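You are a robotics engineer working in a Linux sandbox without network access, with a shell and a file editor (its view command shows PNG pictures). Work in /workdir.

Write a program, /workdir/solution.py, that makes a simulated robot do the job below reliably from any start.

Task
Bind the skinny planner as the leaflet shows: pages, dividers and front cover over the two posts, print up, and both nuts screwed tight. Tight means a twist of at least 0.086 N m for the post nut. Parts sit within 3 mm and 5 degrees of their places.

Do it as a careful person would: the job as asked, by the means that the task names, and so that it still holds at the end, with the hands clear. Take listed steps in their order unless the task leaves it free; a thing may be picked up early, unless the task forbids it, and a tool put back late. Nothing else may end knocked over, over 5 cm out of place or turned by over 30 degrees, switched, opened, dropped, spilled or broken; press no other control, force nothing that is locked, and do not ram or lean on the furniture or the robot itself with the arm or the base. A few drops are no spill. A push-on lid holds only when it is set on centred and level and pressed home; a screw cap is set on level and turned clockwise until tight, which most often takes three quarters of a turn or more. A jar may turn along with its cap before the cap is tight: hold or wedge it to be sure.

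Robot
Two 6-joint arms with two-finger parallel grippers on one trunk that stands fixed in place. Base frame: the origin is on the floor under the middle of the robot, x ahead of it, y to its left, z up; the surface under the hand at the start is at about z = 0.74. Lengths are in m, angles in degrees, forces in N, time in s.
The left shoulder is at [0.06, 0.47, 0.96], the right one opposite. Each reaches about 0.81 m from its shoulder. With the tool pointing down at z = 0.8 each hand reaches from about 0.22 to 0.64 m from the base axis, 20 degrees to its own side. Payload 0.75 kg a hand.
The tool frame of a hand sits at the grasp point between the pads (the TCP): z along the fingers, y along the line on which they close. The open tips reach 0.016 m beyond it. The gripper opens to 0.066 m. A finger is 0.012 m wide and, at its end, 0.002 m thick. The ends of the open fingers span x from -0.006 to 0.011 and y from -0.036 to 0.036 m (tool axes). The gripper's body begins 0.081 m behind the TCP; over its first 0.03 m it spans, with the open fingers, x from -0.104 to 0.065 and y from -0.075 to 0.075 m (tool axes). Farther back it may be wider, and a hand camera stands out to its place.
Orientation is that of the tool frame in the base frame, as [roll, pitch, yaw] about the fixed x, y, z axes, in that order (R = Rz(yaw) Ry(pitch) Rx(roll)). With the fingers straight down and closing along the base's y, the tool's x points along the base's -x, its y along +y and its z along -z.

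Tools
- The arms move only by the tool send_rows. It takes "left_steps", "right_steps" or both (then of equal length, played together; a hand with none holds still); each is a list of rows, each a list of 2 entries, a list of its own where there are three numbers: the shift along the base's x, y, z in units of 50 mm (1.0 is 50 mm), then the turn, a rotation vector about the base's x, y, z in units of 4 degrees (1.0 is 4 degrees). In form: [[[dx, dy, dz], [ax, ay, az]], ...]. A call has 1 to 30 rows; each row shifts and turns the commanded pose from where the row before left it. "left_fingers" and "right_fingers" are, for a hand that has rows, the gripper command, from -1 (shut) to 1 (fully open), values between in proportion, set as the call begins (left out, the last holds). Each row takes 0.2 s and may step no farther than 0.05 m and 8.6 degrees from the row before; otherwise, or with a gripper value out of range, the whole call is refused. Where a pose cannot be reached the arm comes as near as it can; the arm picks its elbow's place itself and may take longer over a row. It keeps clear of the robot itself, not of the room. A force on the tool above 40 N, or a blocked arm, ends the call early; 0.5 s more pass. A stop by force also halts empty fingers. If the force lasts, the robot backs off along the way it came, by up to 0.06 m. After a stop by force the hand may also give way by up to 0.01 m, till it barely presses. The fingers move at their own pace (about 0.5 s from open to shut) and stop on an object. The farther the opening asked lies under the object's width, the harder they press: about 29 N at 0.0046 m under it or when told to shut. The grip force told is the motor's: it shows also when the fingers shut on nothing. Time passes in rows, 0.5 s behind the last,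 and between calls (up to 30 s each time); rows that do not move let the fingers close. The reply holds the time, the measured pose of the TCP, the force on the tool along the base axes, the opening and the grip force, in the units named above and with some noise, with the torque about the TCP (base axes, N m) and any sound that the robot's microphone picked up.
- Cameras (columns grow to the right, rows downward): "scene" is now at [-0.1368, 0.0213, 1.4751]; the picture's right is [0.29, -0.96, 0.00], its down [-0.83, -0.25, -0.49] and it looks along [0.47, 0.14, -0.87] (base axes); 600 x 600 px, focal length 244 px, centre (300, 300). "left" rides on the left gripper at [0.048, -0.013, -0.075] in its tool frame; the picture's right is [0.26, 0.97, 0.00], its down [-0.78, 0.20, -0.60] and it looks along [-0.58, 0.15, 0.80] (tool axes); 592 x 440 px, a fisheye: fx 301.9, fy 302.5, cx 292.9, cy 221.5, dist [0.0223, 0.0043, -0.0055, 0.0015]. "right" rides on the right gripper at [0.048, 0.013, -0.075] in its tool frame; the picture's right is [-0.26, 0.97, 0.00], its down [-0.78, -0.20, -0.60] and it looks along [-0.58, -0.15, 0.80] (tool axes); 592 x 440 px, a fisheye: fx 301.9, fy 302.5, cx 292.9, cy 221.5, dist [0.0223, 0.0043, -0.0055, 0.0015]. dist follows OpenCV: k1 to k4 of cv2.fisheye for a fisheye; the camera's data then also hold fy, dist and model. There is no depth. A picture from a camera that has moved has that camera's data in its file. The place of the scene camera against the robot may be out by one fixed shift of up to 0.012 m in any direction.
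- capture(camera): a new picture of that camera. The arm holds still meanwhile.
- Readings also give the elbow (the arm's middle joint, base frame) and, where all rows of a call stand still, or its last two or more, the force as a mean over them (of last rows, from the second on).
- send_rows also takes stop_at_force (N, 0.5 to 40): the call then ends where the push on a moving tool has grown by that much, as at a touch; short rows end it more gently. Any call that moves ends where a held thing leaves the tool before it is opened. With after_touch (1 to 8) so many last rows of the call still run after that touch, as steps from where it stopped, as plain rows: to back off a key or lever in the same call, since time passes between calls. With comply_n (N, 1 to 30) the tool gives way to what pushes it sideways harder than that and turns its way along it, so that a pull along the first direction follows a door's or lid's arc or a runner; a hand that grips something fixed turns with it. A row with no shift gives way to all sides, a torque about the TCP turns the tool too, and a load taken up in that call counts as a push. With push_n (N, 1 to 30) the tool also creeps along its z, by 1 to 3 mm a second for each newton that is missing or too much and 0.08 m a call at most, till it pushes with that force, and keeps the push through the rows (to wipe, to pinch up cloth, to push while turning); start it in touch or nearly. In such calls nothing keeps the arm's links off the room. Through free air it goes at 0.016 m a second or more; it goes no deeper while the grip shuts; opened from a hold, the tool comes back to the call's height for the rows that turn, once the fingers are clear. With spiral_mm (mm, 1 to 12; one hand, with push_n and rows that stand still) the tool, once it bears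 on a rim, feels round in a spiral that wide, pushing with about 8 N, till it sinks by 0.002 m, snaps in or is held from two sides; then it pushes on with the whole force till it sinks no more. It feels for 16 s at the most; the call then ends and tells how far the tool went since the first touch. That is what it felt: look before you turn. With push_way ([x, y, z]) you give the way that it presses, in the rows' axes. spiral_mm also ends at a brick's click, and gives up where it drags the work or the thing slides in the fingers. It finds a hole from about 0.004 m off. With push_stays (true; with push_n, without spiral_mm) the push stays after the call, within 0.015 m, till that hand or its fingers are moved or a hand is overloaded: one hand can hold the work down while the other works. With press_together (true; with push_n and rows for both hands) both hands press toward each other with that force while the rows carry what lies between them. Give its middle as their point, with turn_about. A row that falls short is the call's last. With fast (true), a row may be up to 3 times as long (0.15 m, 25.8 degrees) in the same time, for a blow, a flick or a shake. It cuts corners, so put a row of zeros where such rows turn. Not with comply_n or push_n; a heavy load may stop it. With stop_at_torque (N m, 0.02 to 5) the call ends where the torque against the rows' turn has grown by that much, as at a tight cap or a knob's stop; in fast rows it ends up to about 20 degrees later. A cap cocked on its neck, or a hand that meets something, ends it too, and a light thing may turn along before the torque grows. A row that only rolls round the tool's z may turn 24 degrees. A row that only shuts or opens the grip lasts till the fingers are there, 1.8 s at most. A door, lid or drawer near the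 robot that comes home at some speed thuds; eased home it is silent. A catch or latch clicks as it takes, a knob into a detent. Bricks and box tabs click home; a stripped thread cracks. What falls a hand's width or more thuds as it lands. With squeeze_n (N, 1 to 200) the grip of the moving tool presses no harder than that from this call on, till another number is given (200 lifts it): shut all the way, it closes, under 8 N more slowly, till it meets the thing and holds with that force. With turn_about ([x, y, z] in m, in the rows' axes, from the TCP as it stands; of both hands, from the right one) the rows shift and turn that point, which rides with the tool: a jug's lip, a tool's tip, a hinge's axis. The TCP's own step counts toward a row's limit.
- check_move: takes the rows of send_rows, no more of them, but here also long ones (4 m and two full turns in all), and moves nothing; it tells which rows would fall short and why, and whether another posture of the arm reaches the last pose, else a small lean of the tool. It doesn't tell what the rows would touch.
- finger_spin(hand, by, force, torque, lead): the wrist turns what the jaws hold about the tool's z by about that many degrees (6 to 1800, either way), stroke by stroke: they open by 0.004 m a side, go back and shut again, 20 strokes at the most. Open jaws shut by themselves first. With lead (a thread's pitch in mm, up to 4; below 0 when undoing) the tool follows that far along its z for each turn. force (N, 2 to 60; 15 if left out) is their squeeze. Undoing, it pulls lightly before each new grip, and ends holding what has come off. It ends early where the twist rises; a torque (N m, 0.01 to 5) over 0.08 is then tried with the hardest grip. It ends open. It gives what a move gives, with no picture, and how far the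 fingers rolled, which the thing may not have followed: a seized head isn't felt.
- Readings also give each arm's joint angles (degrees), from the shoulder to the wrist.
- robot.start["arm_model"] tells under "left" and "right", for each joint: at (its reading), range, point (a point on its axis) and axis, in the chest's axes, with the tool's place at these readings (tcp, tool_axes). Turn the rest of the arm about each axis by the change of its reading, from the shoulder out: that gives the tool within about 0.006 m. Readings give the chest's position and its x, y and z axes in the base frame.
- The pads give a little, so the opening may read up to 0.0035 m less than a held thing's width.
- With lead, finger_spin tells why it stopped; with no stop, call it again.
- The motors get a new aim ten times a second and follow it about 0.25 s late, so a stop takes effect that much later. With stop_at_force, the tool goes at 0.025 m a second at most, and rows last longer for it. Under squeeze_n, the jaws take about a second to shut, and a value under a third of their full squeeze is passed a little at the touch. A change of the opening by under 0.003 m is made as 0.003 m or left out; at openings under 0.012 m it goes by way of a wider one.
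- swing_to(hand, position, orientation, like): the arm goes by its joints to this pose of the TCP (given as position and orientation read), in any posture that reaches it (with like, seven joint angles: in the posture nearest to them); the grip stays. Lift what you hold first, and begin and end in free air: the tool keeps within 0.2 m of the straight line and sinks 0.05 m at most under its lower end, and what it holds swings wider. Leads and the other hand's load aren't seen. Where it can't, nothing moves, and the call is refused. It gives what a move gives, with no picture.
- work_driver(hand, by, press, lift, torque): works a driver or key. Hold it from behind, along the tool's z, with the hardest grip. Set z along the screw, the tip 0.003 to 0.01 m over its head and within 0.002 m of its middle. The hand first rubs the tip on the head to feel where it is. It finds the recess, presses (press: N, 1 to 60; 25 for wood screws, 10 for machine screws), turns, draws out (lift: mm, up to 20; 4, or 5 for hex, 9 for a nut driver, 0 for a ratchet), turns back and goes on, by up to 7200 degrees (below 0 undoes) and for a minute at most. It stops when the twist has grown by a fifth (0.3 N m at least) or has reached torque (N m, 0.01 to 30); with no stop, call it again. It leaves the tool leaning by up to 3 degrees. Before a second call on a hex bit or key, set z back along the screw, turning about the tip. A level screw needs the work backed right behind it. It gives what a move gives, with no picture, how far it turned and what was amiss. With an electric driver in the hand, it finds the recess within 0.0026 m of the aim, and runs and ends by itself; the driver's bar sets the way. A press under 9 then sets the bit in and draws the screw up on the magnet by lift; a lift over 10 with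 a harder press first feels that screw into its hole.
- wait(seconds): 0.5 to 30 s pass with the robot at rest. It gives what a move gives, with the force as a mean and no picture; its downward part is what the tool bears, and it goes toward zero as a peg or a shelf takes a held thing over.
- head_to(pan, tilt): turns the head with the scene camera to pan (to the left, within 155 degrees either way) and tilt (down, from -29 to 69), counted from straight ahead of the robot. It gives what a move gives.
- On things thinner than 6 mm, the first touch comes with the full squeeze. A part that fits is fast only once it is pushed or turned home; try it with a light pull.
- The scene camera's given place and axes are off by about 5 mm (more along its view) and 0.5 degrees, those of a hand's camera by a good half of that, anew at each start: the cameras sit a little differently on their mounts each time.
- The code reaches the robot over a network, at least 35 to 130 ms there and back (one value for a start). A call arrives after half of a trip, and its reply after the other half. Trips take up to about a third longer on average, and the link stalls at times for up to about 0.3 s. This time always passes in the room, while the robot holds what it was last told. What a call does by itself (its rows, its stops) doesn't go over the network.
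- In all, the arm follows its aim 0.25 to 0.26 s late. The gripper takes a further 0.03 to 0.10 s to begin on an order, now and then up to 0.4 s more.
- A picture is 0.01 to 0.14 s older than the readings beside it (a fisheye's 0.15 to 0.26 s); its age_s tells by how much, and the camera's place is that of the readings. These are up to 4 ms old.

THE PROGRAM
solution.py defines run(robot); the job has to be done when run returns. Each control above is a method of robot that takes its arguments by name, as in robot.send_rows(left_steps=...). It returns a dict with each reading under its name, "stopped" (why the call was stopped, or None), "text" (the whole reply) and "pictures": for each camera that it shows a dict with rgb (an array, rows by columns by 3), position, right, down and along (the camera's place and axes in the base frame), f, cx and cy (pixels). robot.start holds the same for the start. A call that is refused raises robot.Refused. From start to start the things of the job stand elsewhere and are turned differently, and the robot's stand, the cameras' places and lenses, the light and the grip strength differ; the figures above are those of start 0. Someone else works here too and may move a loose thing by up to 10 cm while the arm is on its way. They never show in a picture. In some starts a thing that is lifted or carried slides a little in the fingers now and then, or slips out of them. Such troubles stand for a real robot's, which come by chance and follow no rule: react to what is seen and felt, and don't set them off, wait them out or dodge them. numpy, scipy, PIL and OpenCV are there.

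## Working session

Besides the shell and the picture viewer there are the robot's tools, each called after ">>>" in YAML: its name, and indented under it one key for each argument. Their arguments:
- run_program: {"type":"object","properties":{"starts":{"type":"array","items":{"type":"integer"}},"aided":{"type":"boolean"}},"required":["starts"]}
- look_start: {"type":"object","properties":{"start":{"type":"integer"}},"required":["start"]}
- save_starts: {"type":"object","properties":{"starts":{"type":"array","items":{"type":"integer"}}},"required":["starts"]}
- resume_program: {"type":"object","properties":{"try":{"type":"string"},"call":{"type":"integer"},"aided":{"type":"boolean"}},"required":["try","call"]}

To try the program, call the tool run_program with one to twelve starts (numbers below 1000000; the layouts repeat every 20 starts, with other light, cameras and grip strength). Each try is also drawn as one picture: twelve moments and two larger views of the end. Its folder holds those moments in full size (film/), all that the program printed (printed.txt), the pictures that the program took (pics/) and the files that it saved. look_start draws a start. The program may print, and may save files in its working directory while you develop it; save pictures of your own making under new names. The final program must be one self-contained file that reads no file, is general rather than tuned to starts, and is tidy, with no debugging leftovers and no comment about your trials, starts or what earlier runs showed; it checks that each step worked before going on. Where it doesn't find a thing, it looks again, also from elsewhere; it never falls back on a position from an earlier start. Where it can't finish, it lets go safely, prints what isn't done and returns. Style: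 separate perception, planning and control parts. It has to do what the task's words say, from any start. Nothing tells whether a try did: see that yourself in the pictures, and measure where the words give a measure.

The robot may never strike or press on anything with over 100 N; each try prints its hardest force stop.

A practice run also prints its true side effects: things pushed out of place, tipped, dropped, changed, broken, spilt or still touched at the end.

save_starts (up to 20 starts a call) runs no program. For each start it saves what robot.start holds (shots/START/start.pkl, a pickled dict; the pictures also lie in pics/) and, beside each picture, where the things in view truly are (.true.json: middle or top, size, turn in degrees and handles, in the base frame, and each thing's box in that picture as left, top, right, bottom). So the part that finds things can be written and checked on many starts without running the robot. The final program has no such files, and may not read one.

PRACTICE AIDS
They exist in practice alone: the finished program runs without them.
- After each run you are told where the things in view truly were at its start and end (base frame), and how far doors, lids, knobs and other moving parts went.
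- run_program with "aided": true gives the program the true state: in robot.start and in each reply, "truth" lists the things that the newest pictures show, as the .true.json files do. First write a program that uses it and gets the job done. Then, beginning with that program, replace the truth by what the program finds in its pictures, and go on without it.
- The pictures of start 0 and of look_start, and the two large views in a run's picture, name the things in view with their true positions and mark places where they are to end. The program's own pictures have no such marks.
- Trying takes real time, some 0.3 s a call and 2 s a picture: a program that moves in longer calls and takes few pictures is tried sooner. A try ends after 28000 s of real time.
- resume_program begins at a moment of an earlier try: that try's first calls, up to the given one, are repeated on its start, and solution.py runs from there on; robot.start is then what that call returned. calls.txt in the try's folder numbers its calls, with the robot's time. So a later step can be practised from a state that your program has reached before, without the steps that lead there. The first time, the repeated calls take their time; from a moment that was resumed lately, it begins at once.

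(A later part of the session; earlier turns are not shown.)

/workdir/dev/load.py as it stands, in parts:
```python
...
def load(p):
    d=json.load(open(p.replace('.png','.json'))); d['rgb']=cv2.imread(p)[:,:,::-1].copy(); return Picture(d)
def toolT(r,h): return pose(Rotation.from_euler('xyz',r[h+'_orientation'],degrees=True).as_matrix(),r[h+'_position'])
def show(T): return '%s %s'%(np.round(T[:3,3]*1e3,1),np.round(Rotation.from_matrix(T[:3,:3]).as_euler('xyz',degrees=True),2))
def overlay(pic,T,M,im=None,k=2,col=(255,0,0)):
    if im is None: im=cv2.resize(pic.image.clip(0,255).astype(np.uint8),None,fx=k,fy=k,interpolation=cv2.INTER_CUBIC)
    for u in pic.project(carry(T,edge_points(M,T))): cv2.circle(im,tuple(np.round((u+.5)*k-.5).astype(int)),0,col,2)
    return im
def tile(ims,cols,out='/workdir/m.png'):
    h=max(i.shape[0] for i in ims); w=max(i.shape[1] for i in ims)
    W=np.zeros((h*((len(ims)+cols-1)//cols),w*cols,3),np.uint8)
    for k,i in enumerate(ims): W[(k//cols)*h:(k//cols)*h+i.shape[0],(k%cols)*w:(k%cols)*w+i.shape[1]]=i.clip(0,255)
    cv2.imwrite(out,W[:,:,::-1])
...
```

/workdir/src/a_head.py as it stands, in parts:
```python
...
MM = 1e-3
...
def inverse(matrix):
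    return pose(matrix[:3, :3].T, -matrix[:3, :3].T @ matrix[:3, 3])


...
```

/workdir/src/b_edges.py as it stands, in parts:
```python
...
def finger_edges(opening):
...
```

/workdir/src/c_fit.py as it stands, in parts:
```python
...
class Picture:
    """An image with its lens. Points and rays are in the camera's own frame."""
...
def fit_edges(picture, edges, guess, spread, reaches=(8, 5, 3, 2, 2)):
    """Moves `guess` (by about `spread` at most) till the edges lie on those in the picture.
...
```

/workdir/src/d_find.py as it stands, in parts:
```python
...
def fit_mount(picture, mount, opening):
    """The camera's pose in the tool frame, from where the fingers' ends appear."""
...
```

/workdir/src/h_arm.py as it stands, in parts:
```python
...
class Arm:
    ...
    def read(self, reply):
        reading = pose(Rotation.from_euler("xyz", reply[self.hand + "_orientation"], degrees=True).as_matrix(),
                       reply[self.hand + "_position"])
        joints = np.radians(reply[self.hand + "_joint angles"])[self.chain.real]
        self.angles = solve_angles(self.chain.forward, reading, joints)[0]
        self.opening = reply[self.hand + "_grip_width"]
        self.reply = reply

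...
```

View /workdir/m.png

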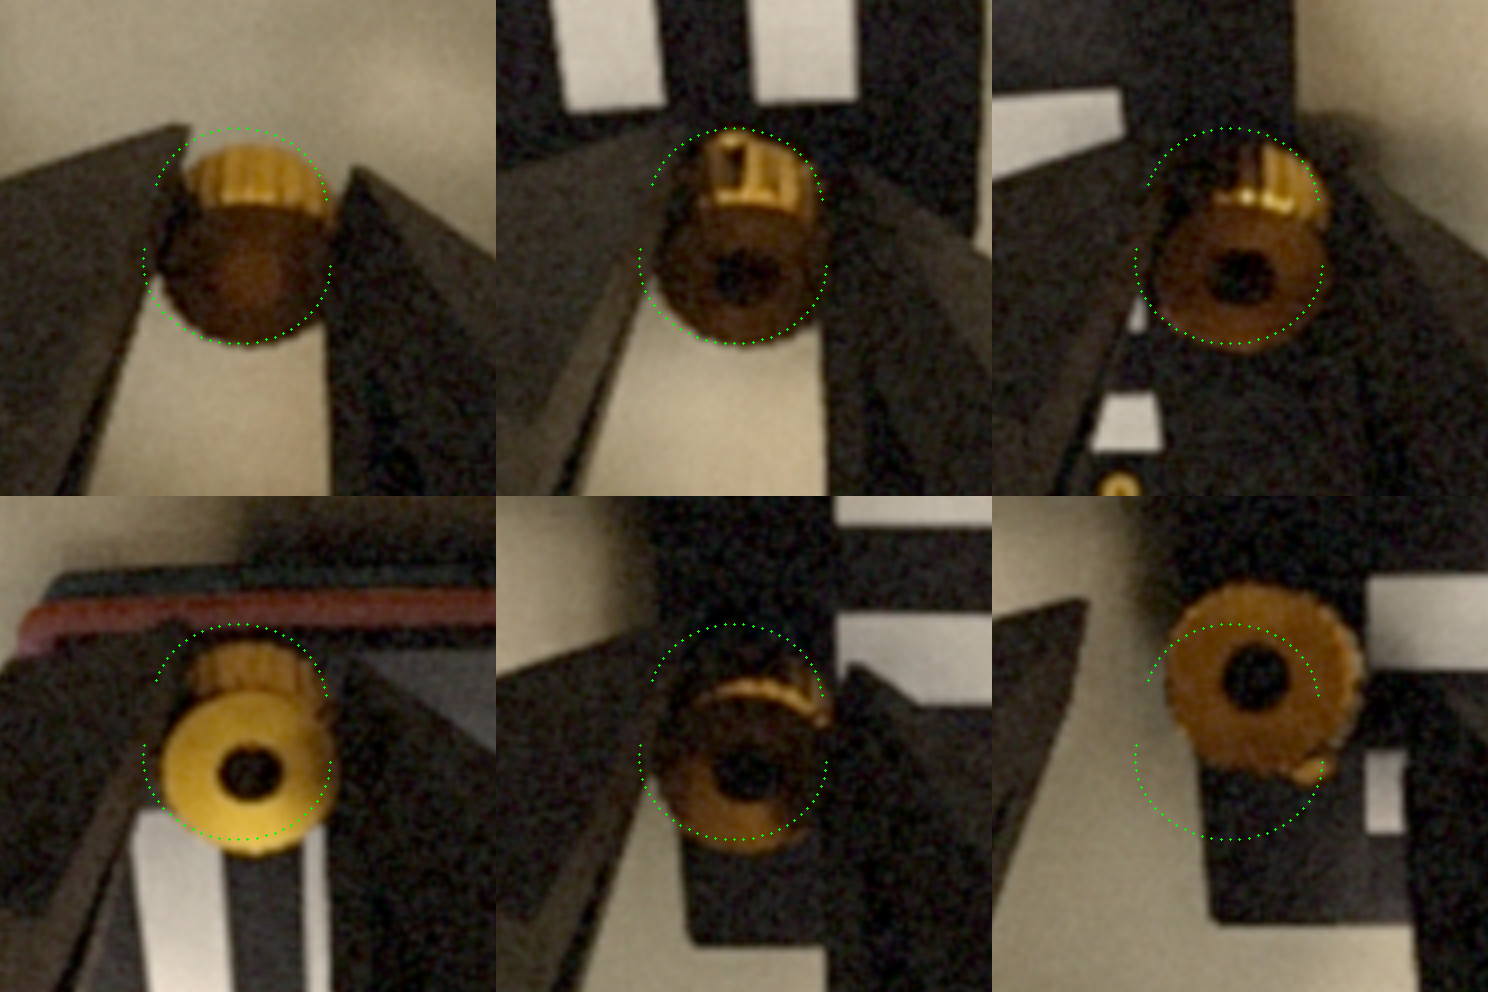

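```bash
cd /workdir && cat > /tmp/a.py <<'E'
exec(open('/workdir/dev/load.py').read())
L=pickle.load(open('runs/006_start9/log.pkl','rb'))
ims=[]
for tag,c,r,last in L:
    pic=Picture(r['pictures'][c]); X=inverse(toolT(last,c))@pic.pose; w=last[c+'_grip_width']
    if tag in('1',): m0,s=fit_mount(pic,X,w)
    m,s=fit_mount(pic,m0,w)
    o=''
    for side in (0,1):
        E=finger_edges(w); E=E[:len(E)//2] if side==0 else E[len(E)//2:]
        f=fit_edges(pic,E,inverse(m0),[1e-5,2*MM,1e-5,1e-5,1e-5,1e-5],(5,3,2)); o+=' side%d dy %.2f (%.2f)'%(side,(m0@f.pose)[1,3]*1e3,f.support)
    print(c,tag,w,show(X),show(m),'%.2f'%s,o)
    if c=='left' and tag in('1','0','-1','shut','up','-0.5'):
        pic.image=255*(np.maximum(pic.image,0)/255)**.5
        im=overlay(pic,inverse(m0),finger_edges(w),k=3,col=(0,255,0)); ims.append(im[100*3:300*3,160*3:420*3])
tile(ims[:6],2)
E
python /tmp/a.py
```

```text
left 1 0.066 [ 48.4 -12.8 -74.4] [-36.54   0.11  75.07] [ 50.4 -12.  -76.1] [-36.54   0.11  75.07] 1.00  side0 dy -0.03 (1.00) side1 dy -0.01 (1.00)
left 0.6 0.053 [ 48.3 -12.8 -74.3] [-36.54   0.11  75.08] [ 50.4 -12.  -76.1] [-36.54   0.11  75.07] 0.97  side0 dy -0.05 (1.00) side1 dy -0.01 (0.95)
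left 0 0.033 [ 48.4 -12.8 -74.3] [-36.54   0.11  75.09] [ 50.5 -12.  -76.2] [-36.54   0.11  75.07] 0.94  side0 dy -0.06 (0.93) side1 dy -0.03 (0.95)
left -0.5 0.017 [ 48.4 -12.8 -74.3] [-36.55   0.1   75.09] [ 50.3 -11.9 -75.6] [-36.54   0.11  75.07] 0.87  side0 dy -0.09 (0.84) side1 dy -0.03 (0.89)
left -1 0.0 [ 48.4 -12.7 -74.3] [-36.56   0.08  75.09] [ 51.3 -13.9 -74.8] [-36.54   0.11  75.07] 0.35  side0 dy -1.08 (0.42) side1 dy 1.13 (0.25)
left 1 0.066 [ 48.4 -12.7 -74.3] [-36.57   0.06  75.1 ] [ 50.5 -12.  -76.1] [-36.57   0.06  75.1 ] 1.00  side0 dy -0.03 (1.00) side1 dy -0.01 (1.00)
left over 0.066 [ 48.2 -13.1 -74.4] [-36.57   0.07  75.12] [ 50.5 -12.  -76.2] [-36.57   0.06  75.1 ] 0.82  side0 dy -0.06 (0.85) side1 dy 0.02 (0.78)
left at 0.066 [ 48.2 -12.8 -74.5] [-36.54   0.05  75.16] [ 51.  -11.9 -73.9] [-36.57   0.06  75.1 ] 0.43  side0 dy -0.13 (0.20) side1 dy 0.08 (0.62)
left shut 0.0551 [ 48.3 -12.9 -74.4] [-36.61   0.05  75.09] [ 50.8 -12.1 -77.4] [-36.57   0.06  75.1 ] 0.49  side0 dy -0.17 (0.24) side1 dy 0.00 (0.56)
left up 0.0551 [ 48.2 -12.7 -74.4] [-36.5    0.08  75.14] [ 50.6 -12.  -76.4] [-36.57   0.06  75.1 ] 0.57  side0 dy -0.15 (0.51) side1 dy 0.04 (0.60)
right 1 0.066 [ 47.7  12.9 -75.5] [-36.55   0.01 104.77] [ 47.   10.4 -73. ] [-36.55   0.01 104.77] 0.93  side0 dy -0.02 (0.87) side1 dy -0.04 (0.96)
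right 0.6 0.053 [ 47.6  12.9 -75.5] [-36.53  -0.02 104.77] [ 47.   10.4 -73.1] [-36.55   0.01 104.77] 0.99  side0 dy -0.02 (1.00) side1 dy 0.01 (0.96)
right 0 0.033 [ 47.7  13.1 -75.3] [-36.48   0.03 104.77] [ 47.1  10.5 -73.4] [-36.55   0.01 104.77] 0.98  side0 dy -0.02 (1.00) side1 dy 0.10 (0.96)
right -0.5 0.016 [ 47.8  13.2 -75.3] [-36.56   0.02 104.76] [ 47.3  10.5 -73.7] [-36.55   0.01 104.77] 0.97  side0 dy -0.04 (1.00) side1 dy 0.15 (0.95)
right -1 0.0 [ 47.8  13.3 -75.3] [-36.54  -0.01 104.85] [ 47.5  10.6 -72.5] [-36.55   0.01 104.77] 0.38  side0 dy -1.28 (0.36) side1 dy 1.04 (0.44)
right 1 0.066 [ 47.5  12.7 -75.2] [-36.5   -0.02 104.79] [ 46.9  10.5 -73.1] [-36.5   -0.02 104.79] 0.93  side0 dy -0.04 (0.87) side1 dy -0.03 (0.96)
right teal tab divider 0.066 [ 47.3  13.2 -75.7] [-36.5   -0.02 104.8 ] [ 46.9  10.5 -73.1] [-36.5   -0.02 104.79] 0.85  side0 dy -0.02 (0.64) side1 dy -0.03 (1.00)
right striped front cover 0.066 [ 47.6  12.9 -75.6] [-36.54   0.06 104.76] [ 47.   10.5 -73.3] [-36.5   -0.02 104.79] 0.73  side0 dy -0.03 (0.78) side1 dy 0.03 (0.67)
right orange tab divider 0.066 [ 47.6  12.7 -75.3] [-36.57  -0.01 104.8 ] [ 47.   10.5 -73.2] [-36.5   -0.02 104.79] 0.87  side0 dy -0.03 (0.89) side1 dy -0.00 (0.78)
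```

View /workdir/m.png

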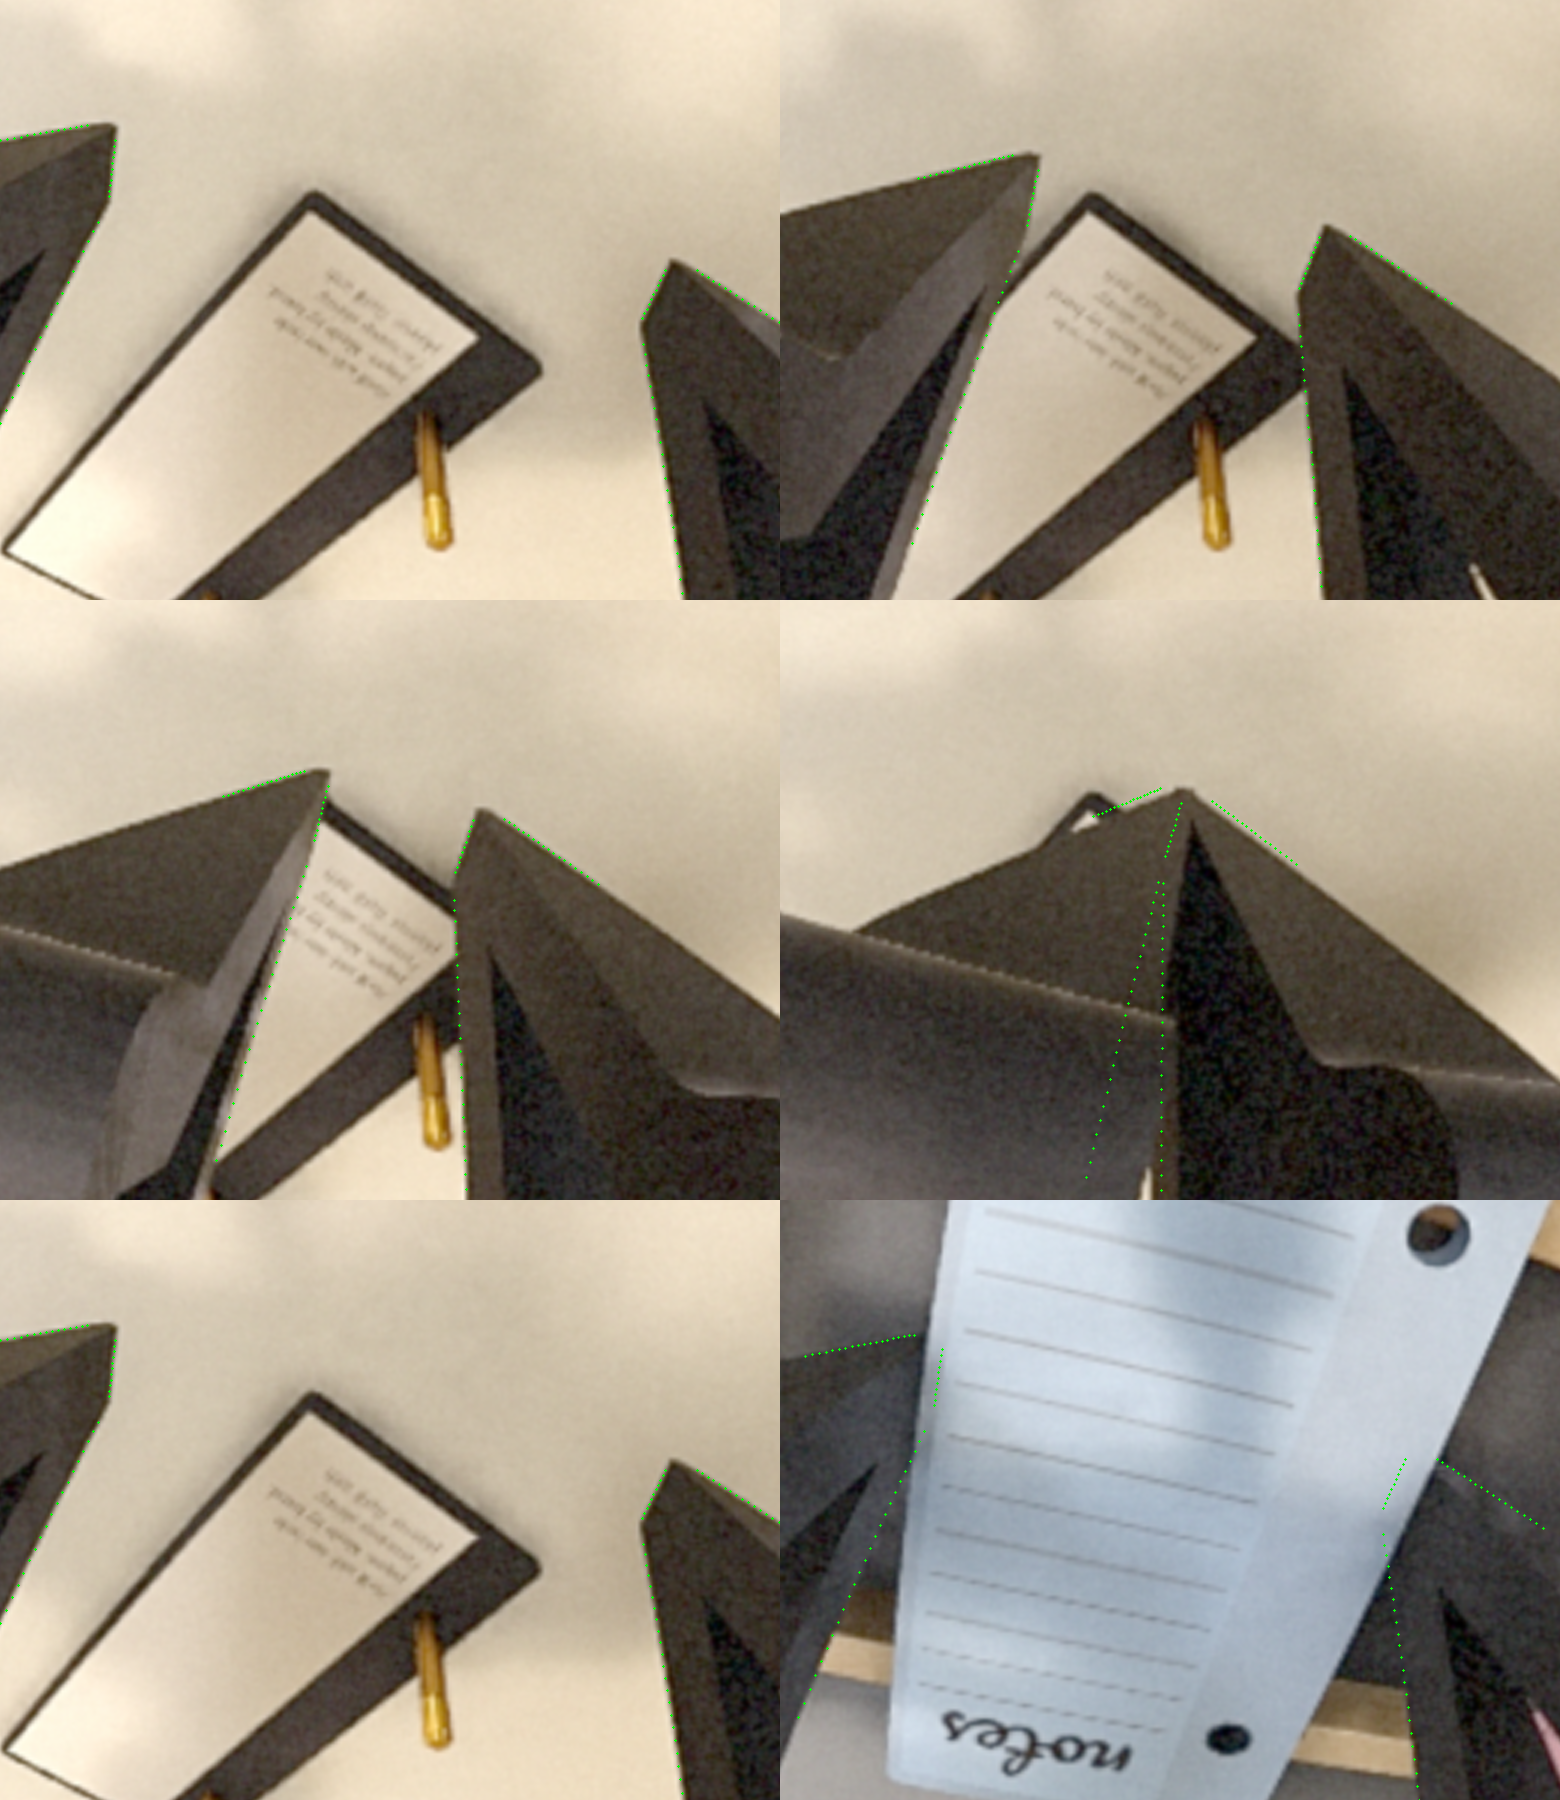

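```bash
cd /workdir; ls; wc -l src/*.py dev/*.py; cat src/a_head.py src/b_edges.py
```

```text
dev
layouts.txt
m.png
pics
runs
shots
solution.py
src
start0
   92 src/a_head.py
  117 src/b_edges.py
  112 src/c_fit.py
   89 src/d_find.py
  157 src/f_model.py
   99 src/h_arm.py
   15 dev/an1.py
   27 dev/an2.py
   11 dev/an3.py
   39 dev/base0.py
    4 dev/build.py
   46 dev/finger.py
   49 dev/geom.py
   24 dev/kin0.py
  132 dev/lab.py
   20 dev/load.py
   21 dev/meas.py
   15 dev/mont.py
   14 dev/t_scene.py
   76 dev/vis0.py
   58 dev/vis1.py
   14 dev/x1.py
   29 dev/x2.py
   31 dev/x3.py
   33 dev/x4.py
 1324 total
"""Binds the skinny planner: six sheets over the two posts of the back cover, then two nuts.

Lengths are in metres and angles in radians unless a name or comment says otherwise.
A pose is a 4 x 4 matrix. A sheet's frame lies in the middle of its printed face, with x
towards its heading, y towards its holes and z out of the print.
"""
from dataclasses import dataclass, field

import cv2
import numpy as np
from scipy.spatial.transform import Rotation

MM = 1e-3
DEG = np.pi / 180


# ======================================================================================
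# Geometry
# ======================================================================================

def pose(rotation=np.eye(3), position=(0, 0, 0)):
    matrix = np.eye(4)
    matrix[:3, :3] = rotation
    matrix[:3, 3] = position
    return matrix


def turn(vector):
    return Rotation.from_rotvec(vector).as_matrix()


def shift(x=0.0, y=0.0, z=0.0):
    return pose(position=(x, y, z))


def flat_pose(x, y, z, yaw):
    return pose(turn([0, 0, yaw]), (x, y, z))


def inverse(matrix):
    return pose(matrix[:3, :3].T, -matrix[:3, :3].T @ matrix[:3, 3])


def carry(matrix, points):
    return np.asarray(points) @ matrix[:3, :3].T + matrix[:3, 3]


def nudge(vector):
    """The pose for a small shift and turn, given as six numbers."""
    return pose(turn(vector[3:6]), vector[:3])


def as_vector(matrix):
    return np.r_[matrix[:3, 3], Rotation.from_matrix(matrix[:3, :3]).as_rotvec()]


def difference(to, start):
    """Shift and turn from one pose to another, in the axes that both are given in."""
    return as_vector(pose(to[:3, :3] @ start[:3, :3].T, to[:3, 3] - start[:3, 3]))


def nearest_rotation(matrix):
    u, _, vt = np.linalg.svd(matrix)
    return u @ vt


def yaw_of(matrix):
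    return np.arctan2(matrix[1, 0], matrix[0, 0])


def tilt_of(matrix):
    return np.arccos(np.clip(matrix[2, 2], -1, 1))


def levelled(matrix, z=None):
    return flat_pose(matrix[0, 3], matrix[1, 3], matrix[2, 3] if z is None else z, yaw_of(matrix))


def wrapped(angle):
    return (angle + np.pi) % (2 * np.pi) - np.pi


def unit(vectors):
    return vectors / np.maximum(np.linalg.norm(vectors, axis=-1, keepdims=True), 1e-12)


def jacobian(function, at, steps):
    value = function(at)
    columns = [(function(at + step) - value) / size for step, size in zip(np.diag(steps), steps)]
    return value, np.array(columns).T


# ======================================================================================
# The parts and the gripper
# ======================================================================================

# An edge is a row of numbers: a point on it, its direction, the way out of the area that it
# bounds, whether that area is the brighter (1) or the darker side (-1), and the wall under it.
POINT, ALONG, OUTWARD, POLARITY, WALL = slice(0, 3), slice(3, 6), slice(6, 9), 9, 10


def line_edges(start, end, outward, polarity=0, wall=0.0, trim=1.5, pitch=1.5):
    """Edges along a line that is given in millimetres."""
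    start, end = np.array(start, float), np.array(end, float)
    length = np.linalg.norm(end - start)
    along = (end - start) / length
    places = np.linspace(trim, length - trim, max(2, int((length - 2 * trim) / pitch) + 1))
    return np.array([[*(start + along * s) * MM, *along, *outward, polarity, wall] for s in places])


def outline_edges(corners, **options):
    """Edges round a flat polygon whose corners (millimetres) run counter-clockwise."""
    corners = np.c_[corners, np.zeros(len(corners))]
    return np.vstack([line_edges(a, b, np.cross(unit(b - a), [0, 0, 1]), **options)
                      for a, b in zip(corners, np.roll(corners, -1, 0))
                      if np.linalg.norm(b - a) > 4])


def circle_edges(x, y, radius, polarity=0, count=16, wall=0.0):
    """Edges round a flat circle that is given in millimetres."""
    return np.array([[(x + radius * np.cos(a)) * MM, (y + radius * np.sin(a)) * MM, 0,
                      -np.sin(a), np.cos(a), 0, np.cos(a), np.sin(a), 0, polarity, wall]
                     for a in (np.arange(count) + 0.5) * 2 * np.pi / count])


def box(x0, x1, y0, y1):
    return [(x0, y0), (x1, y0), (x1, y1), (x0, y1)]


TABLE_Z = 0.740
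RAIL_Z = 0.758
TRAY_FLOOR_Z = 0.746
POST_TOP = 35 * MM
POSTS = np.array([[-36.0, 18.4, 0], [36.0, 18.4, 0]]) * MM
HOLE_RADIUS = 3.2 * MM
SHEET = box(-58.5, 58.5, -28, 28)
SHEET_WIDTH = 56 * MM

BLACK, CREAM, WHITE = (22, 21, 23), (205, 190, 155), (215, 208, 190)
TRAY_COLOUR, TABLE_COLOUR = (62, 64, 66), (195, 180, 140)


@dataclass(eq=False)
class Part:
    """A part as seen from above: coloured patches to search for and edges to measure by."""
    name: str
    thickness: float
    patches: list
    edges: np.ndarray


def rim_edges(thickness, polarity=0):
    return outline_edges(SHEET, polarity=polarity, wall=thickness, trim=4, pitch=2)


def hole_edges():
    return np.vstack([circle_edges(x, y, HOLE_RADIUS / MM, polarity=-1) for x, y, _ in POSTS / MM])


def page_block(name, colour):
    return Part(name, 5 * MM, [(SHEET, colour)], np.vstack([rim_edges(5 * MM), hole_edges()]))


def divider(name, colour, tab_y):
    tab = [(58.5, tab_y - 12), (69.5, tab_y - 10), (69.5, tab_y + 10), (58.5, tab_y + 12)]
    rim = rim_edges(3 * MM)
    rim = rim[(rim[:, 0] < 58 * MM) | (np.abs(rim[:, 1] - tab_y * MM) > 14 * MM)]
    dots = [circle_edges(-48.73 + 19.9 * (column + row % 2 / 2), 8.75 - 6.31 * row, 1.95, 1, 6)
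            for row in range(6) for column in range(5 - row % 2)]
    return Part(name, 3 * MM, [(SHEET, colour), (tab, colour)], np.vstack([rim, hole_edges(), *dots]))


def printed_cover(name, patches, colour):
    edges = [rim_edges(3 * MM, polarity=-1)] + [outline_edges(p, polarity=1) for p in patches]
    return Part(name, 3 * MM, [(SHEET, BLACK)] + [(p, colour) for p in patches], np.vstack(edges))


STRIPES = [(-47.07, -38.3), (-30.05, -21.27), (-12.89, -5.58), (22.31, 30.05), (38.3, 47.07)]
BACK_COVER = printed_cover("back cover", [box(-55.9, 55.9, -26.25, 12.25)], CREAM)
LEAFLET_ORDER = [
    page_block("note pages", (135, 165, 190)),
    divider("teal divider", (30, 135, 105), -13),
    page_block("week pages", WHITE),
    divider("orange divider", (200, 100, 25), 13),
    page_block("month pages", (205, 130, 145)),
    printed_cover("front cover", [box(*stripe, -26.25, 12.15) for stripe in STRIPES], WHITE),
]

TIP_DEPTH = 16 * MM
FULL_OPENING = 66 * MM
# The outline of a finger's end, in millimetres in the tool frame, from its pad outwards.
FINGER_INNER = [(-15.75, 3.87, -24), (-1.57, 0, 16), (7.6, 0, 16)]
FINGER_OUTER = [(8.2, 2.19, 16), (12.3, 10.54, -4)]


def finger_corners(opening, side):
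    return (np.array(FINGER_INNER + FINGER_OUTER) + [0, opening / MM / 2, 0]) * [1, side, 1]


def finger_edges(opening):
    edges = []
    for side in (1, -1):
        up_inside, far, near, outside, up_outside = finger_corners(opening, side)
        edges += [line_edges(far, near, (0, -side, 0), -1, trim=1, pitch=0.7),
                  line_edges(far, up_inside, (-1, 0, 0), -1, trim=3),
                  line_edges(outside, up_outside, (1, 0, 0), -1, trim=2, pitch=1)]
    return np.vstack(edges)
```

```bash
cd /workdir; cat src/c_fit.py src/d_find.py
```

```text
# ======================================================================================
# Perception
# ======================================================================================

class Picture:
    """An image with its lens. Points and rays are in the camera's own frame."""

    def __init__(self, data):
        self.image = cv2.GaussianBlur(np.asarray(data["rgb"], np.float32), (0, 0), 0.5)
        self.focal = np.array([data["f"], data.get("fy", data["f"])])
        self.centre = np.array([data["cx"], data["cy"]])
        self.fisheye = np.array(data["dist"]) if data.get("model") == "fisheye" else None
        axes = np.array([data["right"], data["down"], data["along"]]).T
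        self.pose = pose(nearest_rotation(axes), data["position"])
        self.free = np.ones(self.image.shape[:2], np.uint8)

    def project(self, points):
        if self.fisheye is None:
            return points[..., :2] / np.maximum(points[..., 2:], 1e-6) * self.focal + self.centre
        radius = np.maximum(np.hypot(points[..., 0], points[..., 1]), 1e-12)
        angle = np.arctan2(radius, points[..., 2])
        bent = angle * np.polyval(np.r_[self.fisheye[::-1], 1], angle ** 2)
        return points[..., :2] * (bent / radius)[..., None] * self.focal + self.centre

    def sample(self, pixels, method=cv2.INTER_CUBIC):
        pixels = np.clip(pixels, -50, 2000).astype(np.float32)
        return cv2.remap(self.image, pixels[..., 0], pixels[..., 1], method)

    def shows(self, pixels):
        """Which of these pixels lie in the picture and aren't hidden by the hand."""
        column, row = np.moveaxis(np.round(np.clip(pixels, -50, 2000)).astype(int), -1, 0)
        rows, columns = self.free.shape
        inside = (column > 2) & (row > 2) & (column < columns - 3) & (row < rows - 3)
        return inside & (self.free[row.clip(0, rows - 1), column.clip(0, columns - 1)] > 0)


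@dataclass
class Fit:
    """Where a set of edges lies in the camera's frame, and how well the picture bears it out."""
    pose: np.ndarray
    support: float
    visible: float
    information: np.ndarray


def edge_points(edges, in_camera):
    """The edges' points as the camera sees them: a wall that faces it ends at its foot."""
    points = edges[:, POINT].copy()
    eye = inverse(in_camera)[:3, 3]
    points[:, 2] -= edges[:, WALL] * (((eye - points) * edges[:, OUTWARD]).sum(1) > 0)
    return points


def seek_edges(picture, points, edges, in_camera, reach):
    """Looks across each edge, within `reach` pixels, for the nearest clear step in colour."""
    def direction(vectors):
        return unit(picture.project(carry(in_camera, points + 0.1 * MM * vectors)) - pixels)

    pixels = picture.project(carry(in_camera, points))
    along = direction(edges[:, ALONG])
    across = along[:, ::-1] * [1, -1]
    across *= np.sign((direction(edges[:, OUTWARD]) * across).sum(1))[:, None]
    offsets = np.arange(-reach - 1.5, reach + 1.51, 0.25)
    line = pixels[:, None] + across[:, None] * offsets[None, :, None]
    profile = sum(picture.sample(line + side * along[:, None]) for side in (-0.8, 0, 0.8)) / 3
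    fall = profile[:, :-8] - profile[:, 8:]
    offsets = offsets[4:-4]
    polarity = np.sign(fall.sum(2))
    strength = np.linalg.norm(fall, axis=2) * (polarity * edges[:, POLARITY, None] >= 0)
    rows = np.arange(len(edges))
    best = (strength * np.exp(-0.5 * (offsets / (0.8 * reach)) ** 2)).argmax(1)
    for _ in range(4):
        best = best.clip(2, len(offsets) - 3)
        best += np.stack([strength[rows, best + k] for k in (-1, 0, 1)]).argmax(0) - 1
    best = best.clip(2, len(offsets) - 3)
    before, peak, after = (strength[rows, best + k] for k in (-2, 0, 2))
    fraction = np.clip(0.5 * (before - after) / np.minimum(before - 2 * peak + after, -1e-6), -1, 1)
    found = pixels + across * (offsets[best] + 0.5 * fraction)[:, None]
    visible = picture.shows(pixels)
    clear = visible & (peak > 10) & (peak >= before) & (peak >= after)
    return found, across, polarity[rows, best], clear, visible


def fit_edges(picture, edges, guess, spread, reaches=(8, 5, 3, 2, 2)):
    """Moves `guess` (by about `spread` at most) till the edges lie on those in the picture.

    A seventh unknown is how far bright areas bloom into dark ones.
    """
    prior = np.diag(np.r_[spread, 0.3] ** -2.0)
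    state = np.zeros(7)
    for reach in reaches:
        in_camera = guess @ nudge(state)
        points = edge_points(edges, in_camera)
        found, across, polarity, clear, visible = seek_edges(picture, points, edges, in_camera, reach)
        if clear.sum() < 8:
            return Fit(guess, 0.0, visible.mean(), np.zeros((6, 6)))

        def misses(x):
            pixels = picture.project(carry(guess @ nudge(x), points[clear]))
            return ((pixels - found[clear]) * across[clear]).sum(1) + x[6] * polarity[clear]

        miss, slope = jacobian(misses, state, [1e-5] * 3 + [1e-4] * 3 + [1e-3])
        step = np.zeros(7)
        for scale in reach / np.array([1, 2, 3, 5, 6]):
            weight = 0.25 / scale ** 2 / (1 + ((miss + slope @ step) / scale) ** 2) ** 2
            normal = (slope.T * weight) @ slope
            step = -np.linalg.solve(normal + prior, (slope.T * weight) @ miss + prior @ state)
        state = state + step
    support = (np.abs(miss + slope @ step) < 0.7).sum() / visible.sum()
    return Fit(guess @ nudge(state), support, visible.mean(), normal[:6, :6])


def hide_fingers(picture, mount, opening):
    """Marks the two wedges of a hand camera's picture that its fingers fill."""
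    for side in (1, -1):
        wedge = picture.project(carry(inverse(mount), finger_corners(opening, side) * MM))
        wedge[0] += 900 * unit(wedge[0] - wedge[1])
        wedge[-1] += 900 * unit(wedge[-1] - wedge[-2])
        cv2.fillPoly(picture.free, [np.round(wedge).astype(np.int32)], 0)
    picture.free = cv2.erode(picture.free, np.ones((7, 7), np.uint8))


def fit_mount(picture, mount, opening):
    """The camera's pose in the tool frame, from where the fingers' ends appear."""
    edges = finger_edges(opening)
    tries = [np.zeros(3), *(2.2 * MM * np.vstack([np.eye(3), -np.eye(3)]))]
    fits = [fit_edges(picture, edges, shift(*offset) @ inverse(mount), [2 * MM] * 3 + [1e-4] * 3,
                      (9, 6, 4, 2)) for offset in tries]
    best = max(fits, key=lambda fit: fit.support)
    return inverse(best.pose), best.support


def contrast_features(image):
    """Brightness and two hues as logarithms, so that exposure and colour cast only add to them."""
    red, green, blue = np.moveaxis(np.log(np.maximum(np.asarray(image, np.float32), 0) + 25), -1, 0)
    return np.stack([(red + green + blue) / 3, 2 * (red - green), 2 * (blue - green)], -1)


def top_view(picture, camera, z, area, pitch):
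    """The picture laid on a level plane; rows run along the base's x, columns along its y."""
    x0, x1, y0, y1 = area
    grid = np.stack([*np.meshgrid(np.arange(x0, x1, pitch), np.arange(y0, y1, pitch), indexing="ij")], -1)
    points = np.concatenate([grid, np.full(grid.shape[:2] + (1,), z)], -1)
    pixels = picture.project(carry(inverse(camera), points))
    return picture.sample(pixels, cv2.INTER_LINEAR), picture.shows(pixels)


def drawn(part, yaw, pitch, ground, margin=10 * MM):
    """The part on a plain ground as a top view would show it, and the area that counts."""
    fine = 3
    reach = max(np.linalg.norm(patch, axis=1).max() for patch, _ in part.patches) * MM + margin
    half = int(reach / pitch) + 1
    size = (2 * half + 1) * fine
    image = np.full((size, size, 3), ground, np.float32)
    area = np.zeros((size, size), np.float32)
    for patch, colour in part.patches:
        corners = np.array(patch) * MM @ turn([0, 0, yaw])[:2, :2].T / pitch * fine + (size - 1) / 2
        polygon = [np.round(corners[:, ::-1]).astype(np.int32)]
        cv2.fillPoly(image, polygon, colour)
        cv2.fillPoly(area, polygon, 1)
        cv2.polylines(area, polygon, True, 1, int(2 * margin / pitch * fine))
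    image, area = (cv2.resize(a, None, fx=1 / fine, fy=1 / fine, interpolation=cv2.INTER_AREA)
                   for a in (image, area))
    return contrast_features(cv2.GaussianBlur(image, (0, 0), 0.8)), area


def search(picture, camera, part, z, area, pitch, yaws, grounds=(TRAY_COLOUR, TABLE_COLOUR), count=3):
    """The likeliest level poses of a part at about height z, as (likeness, pose), best first."""
    image, shown = top_view(picture, camera, z, area, pitch)
    shown = shown.astype(np.float32)
    view = contrast_features(cv2.GaussianBlur(image, (0, 0), 0.6)) * shown[..., None]
    energy = (view ** 2).sum(2)
    best, best_yaw = np.full(shown.shape, -1.0), np.zeros(shown.shape)

    def under(values, kernel):
        return cv2.filter2D(values, -1, kernel, borderType=cv2.BORDER_CONSTANT)

    for yaw in yaws:
        drawings = [drawn(part, yaw, pitch, ground) for ground in grounds]
        weight = drawings[0][1]
        seen = under(shown, weight) + 1e-3
        means = np.stack([under(view[..., k], weight) / seen for k in range(3)], -1)
        spread = np.maximum(under(energy, weight) - seen * (means ** 2).sum(2), 0)
        for drawing, _ in drawings:
            drawing = drawing - np.average(drawing.reshape(-1, 3), 0, weight.ravel())
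            kernel = drawing * weight[..., None]
            product = sum(under(view[..., k], kernel[..., k]) - means[..., k] * under(shown, kernel[..., k])
                          for k in range(3))
            own = (kernel * drawing).sum()
            likeness = product / np.sqrt(own * (spread + 0.1 * own))
            best_yaw[likeness > best] = yaw
            best = np.maximum(best, likeness)
    found = []
    for _ in range(count):
        row, column = np.unravel_index(best.argmax(), best.shape)
        place = flat_pose(area[0] + row * pitch, area[2] + column * pitch, z, best_yaw[row, column])
        found.append((best[row, column], place))
        cv2.circle(best, (int(column), int(row)), int(25 * MM / pitch), -1, -1)
    return found
```

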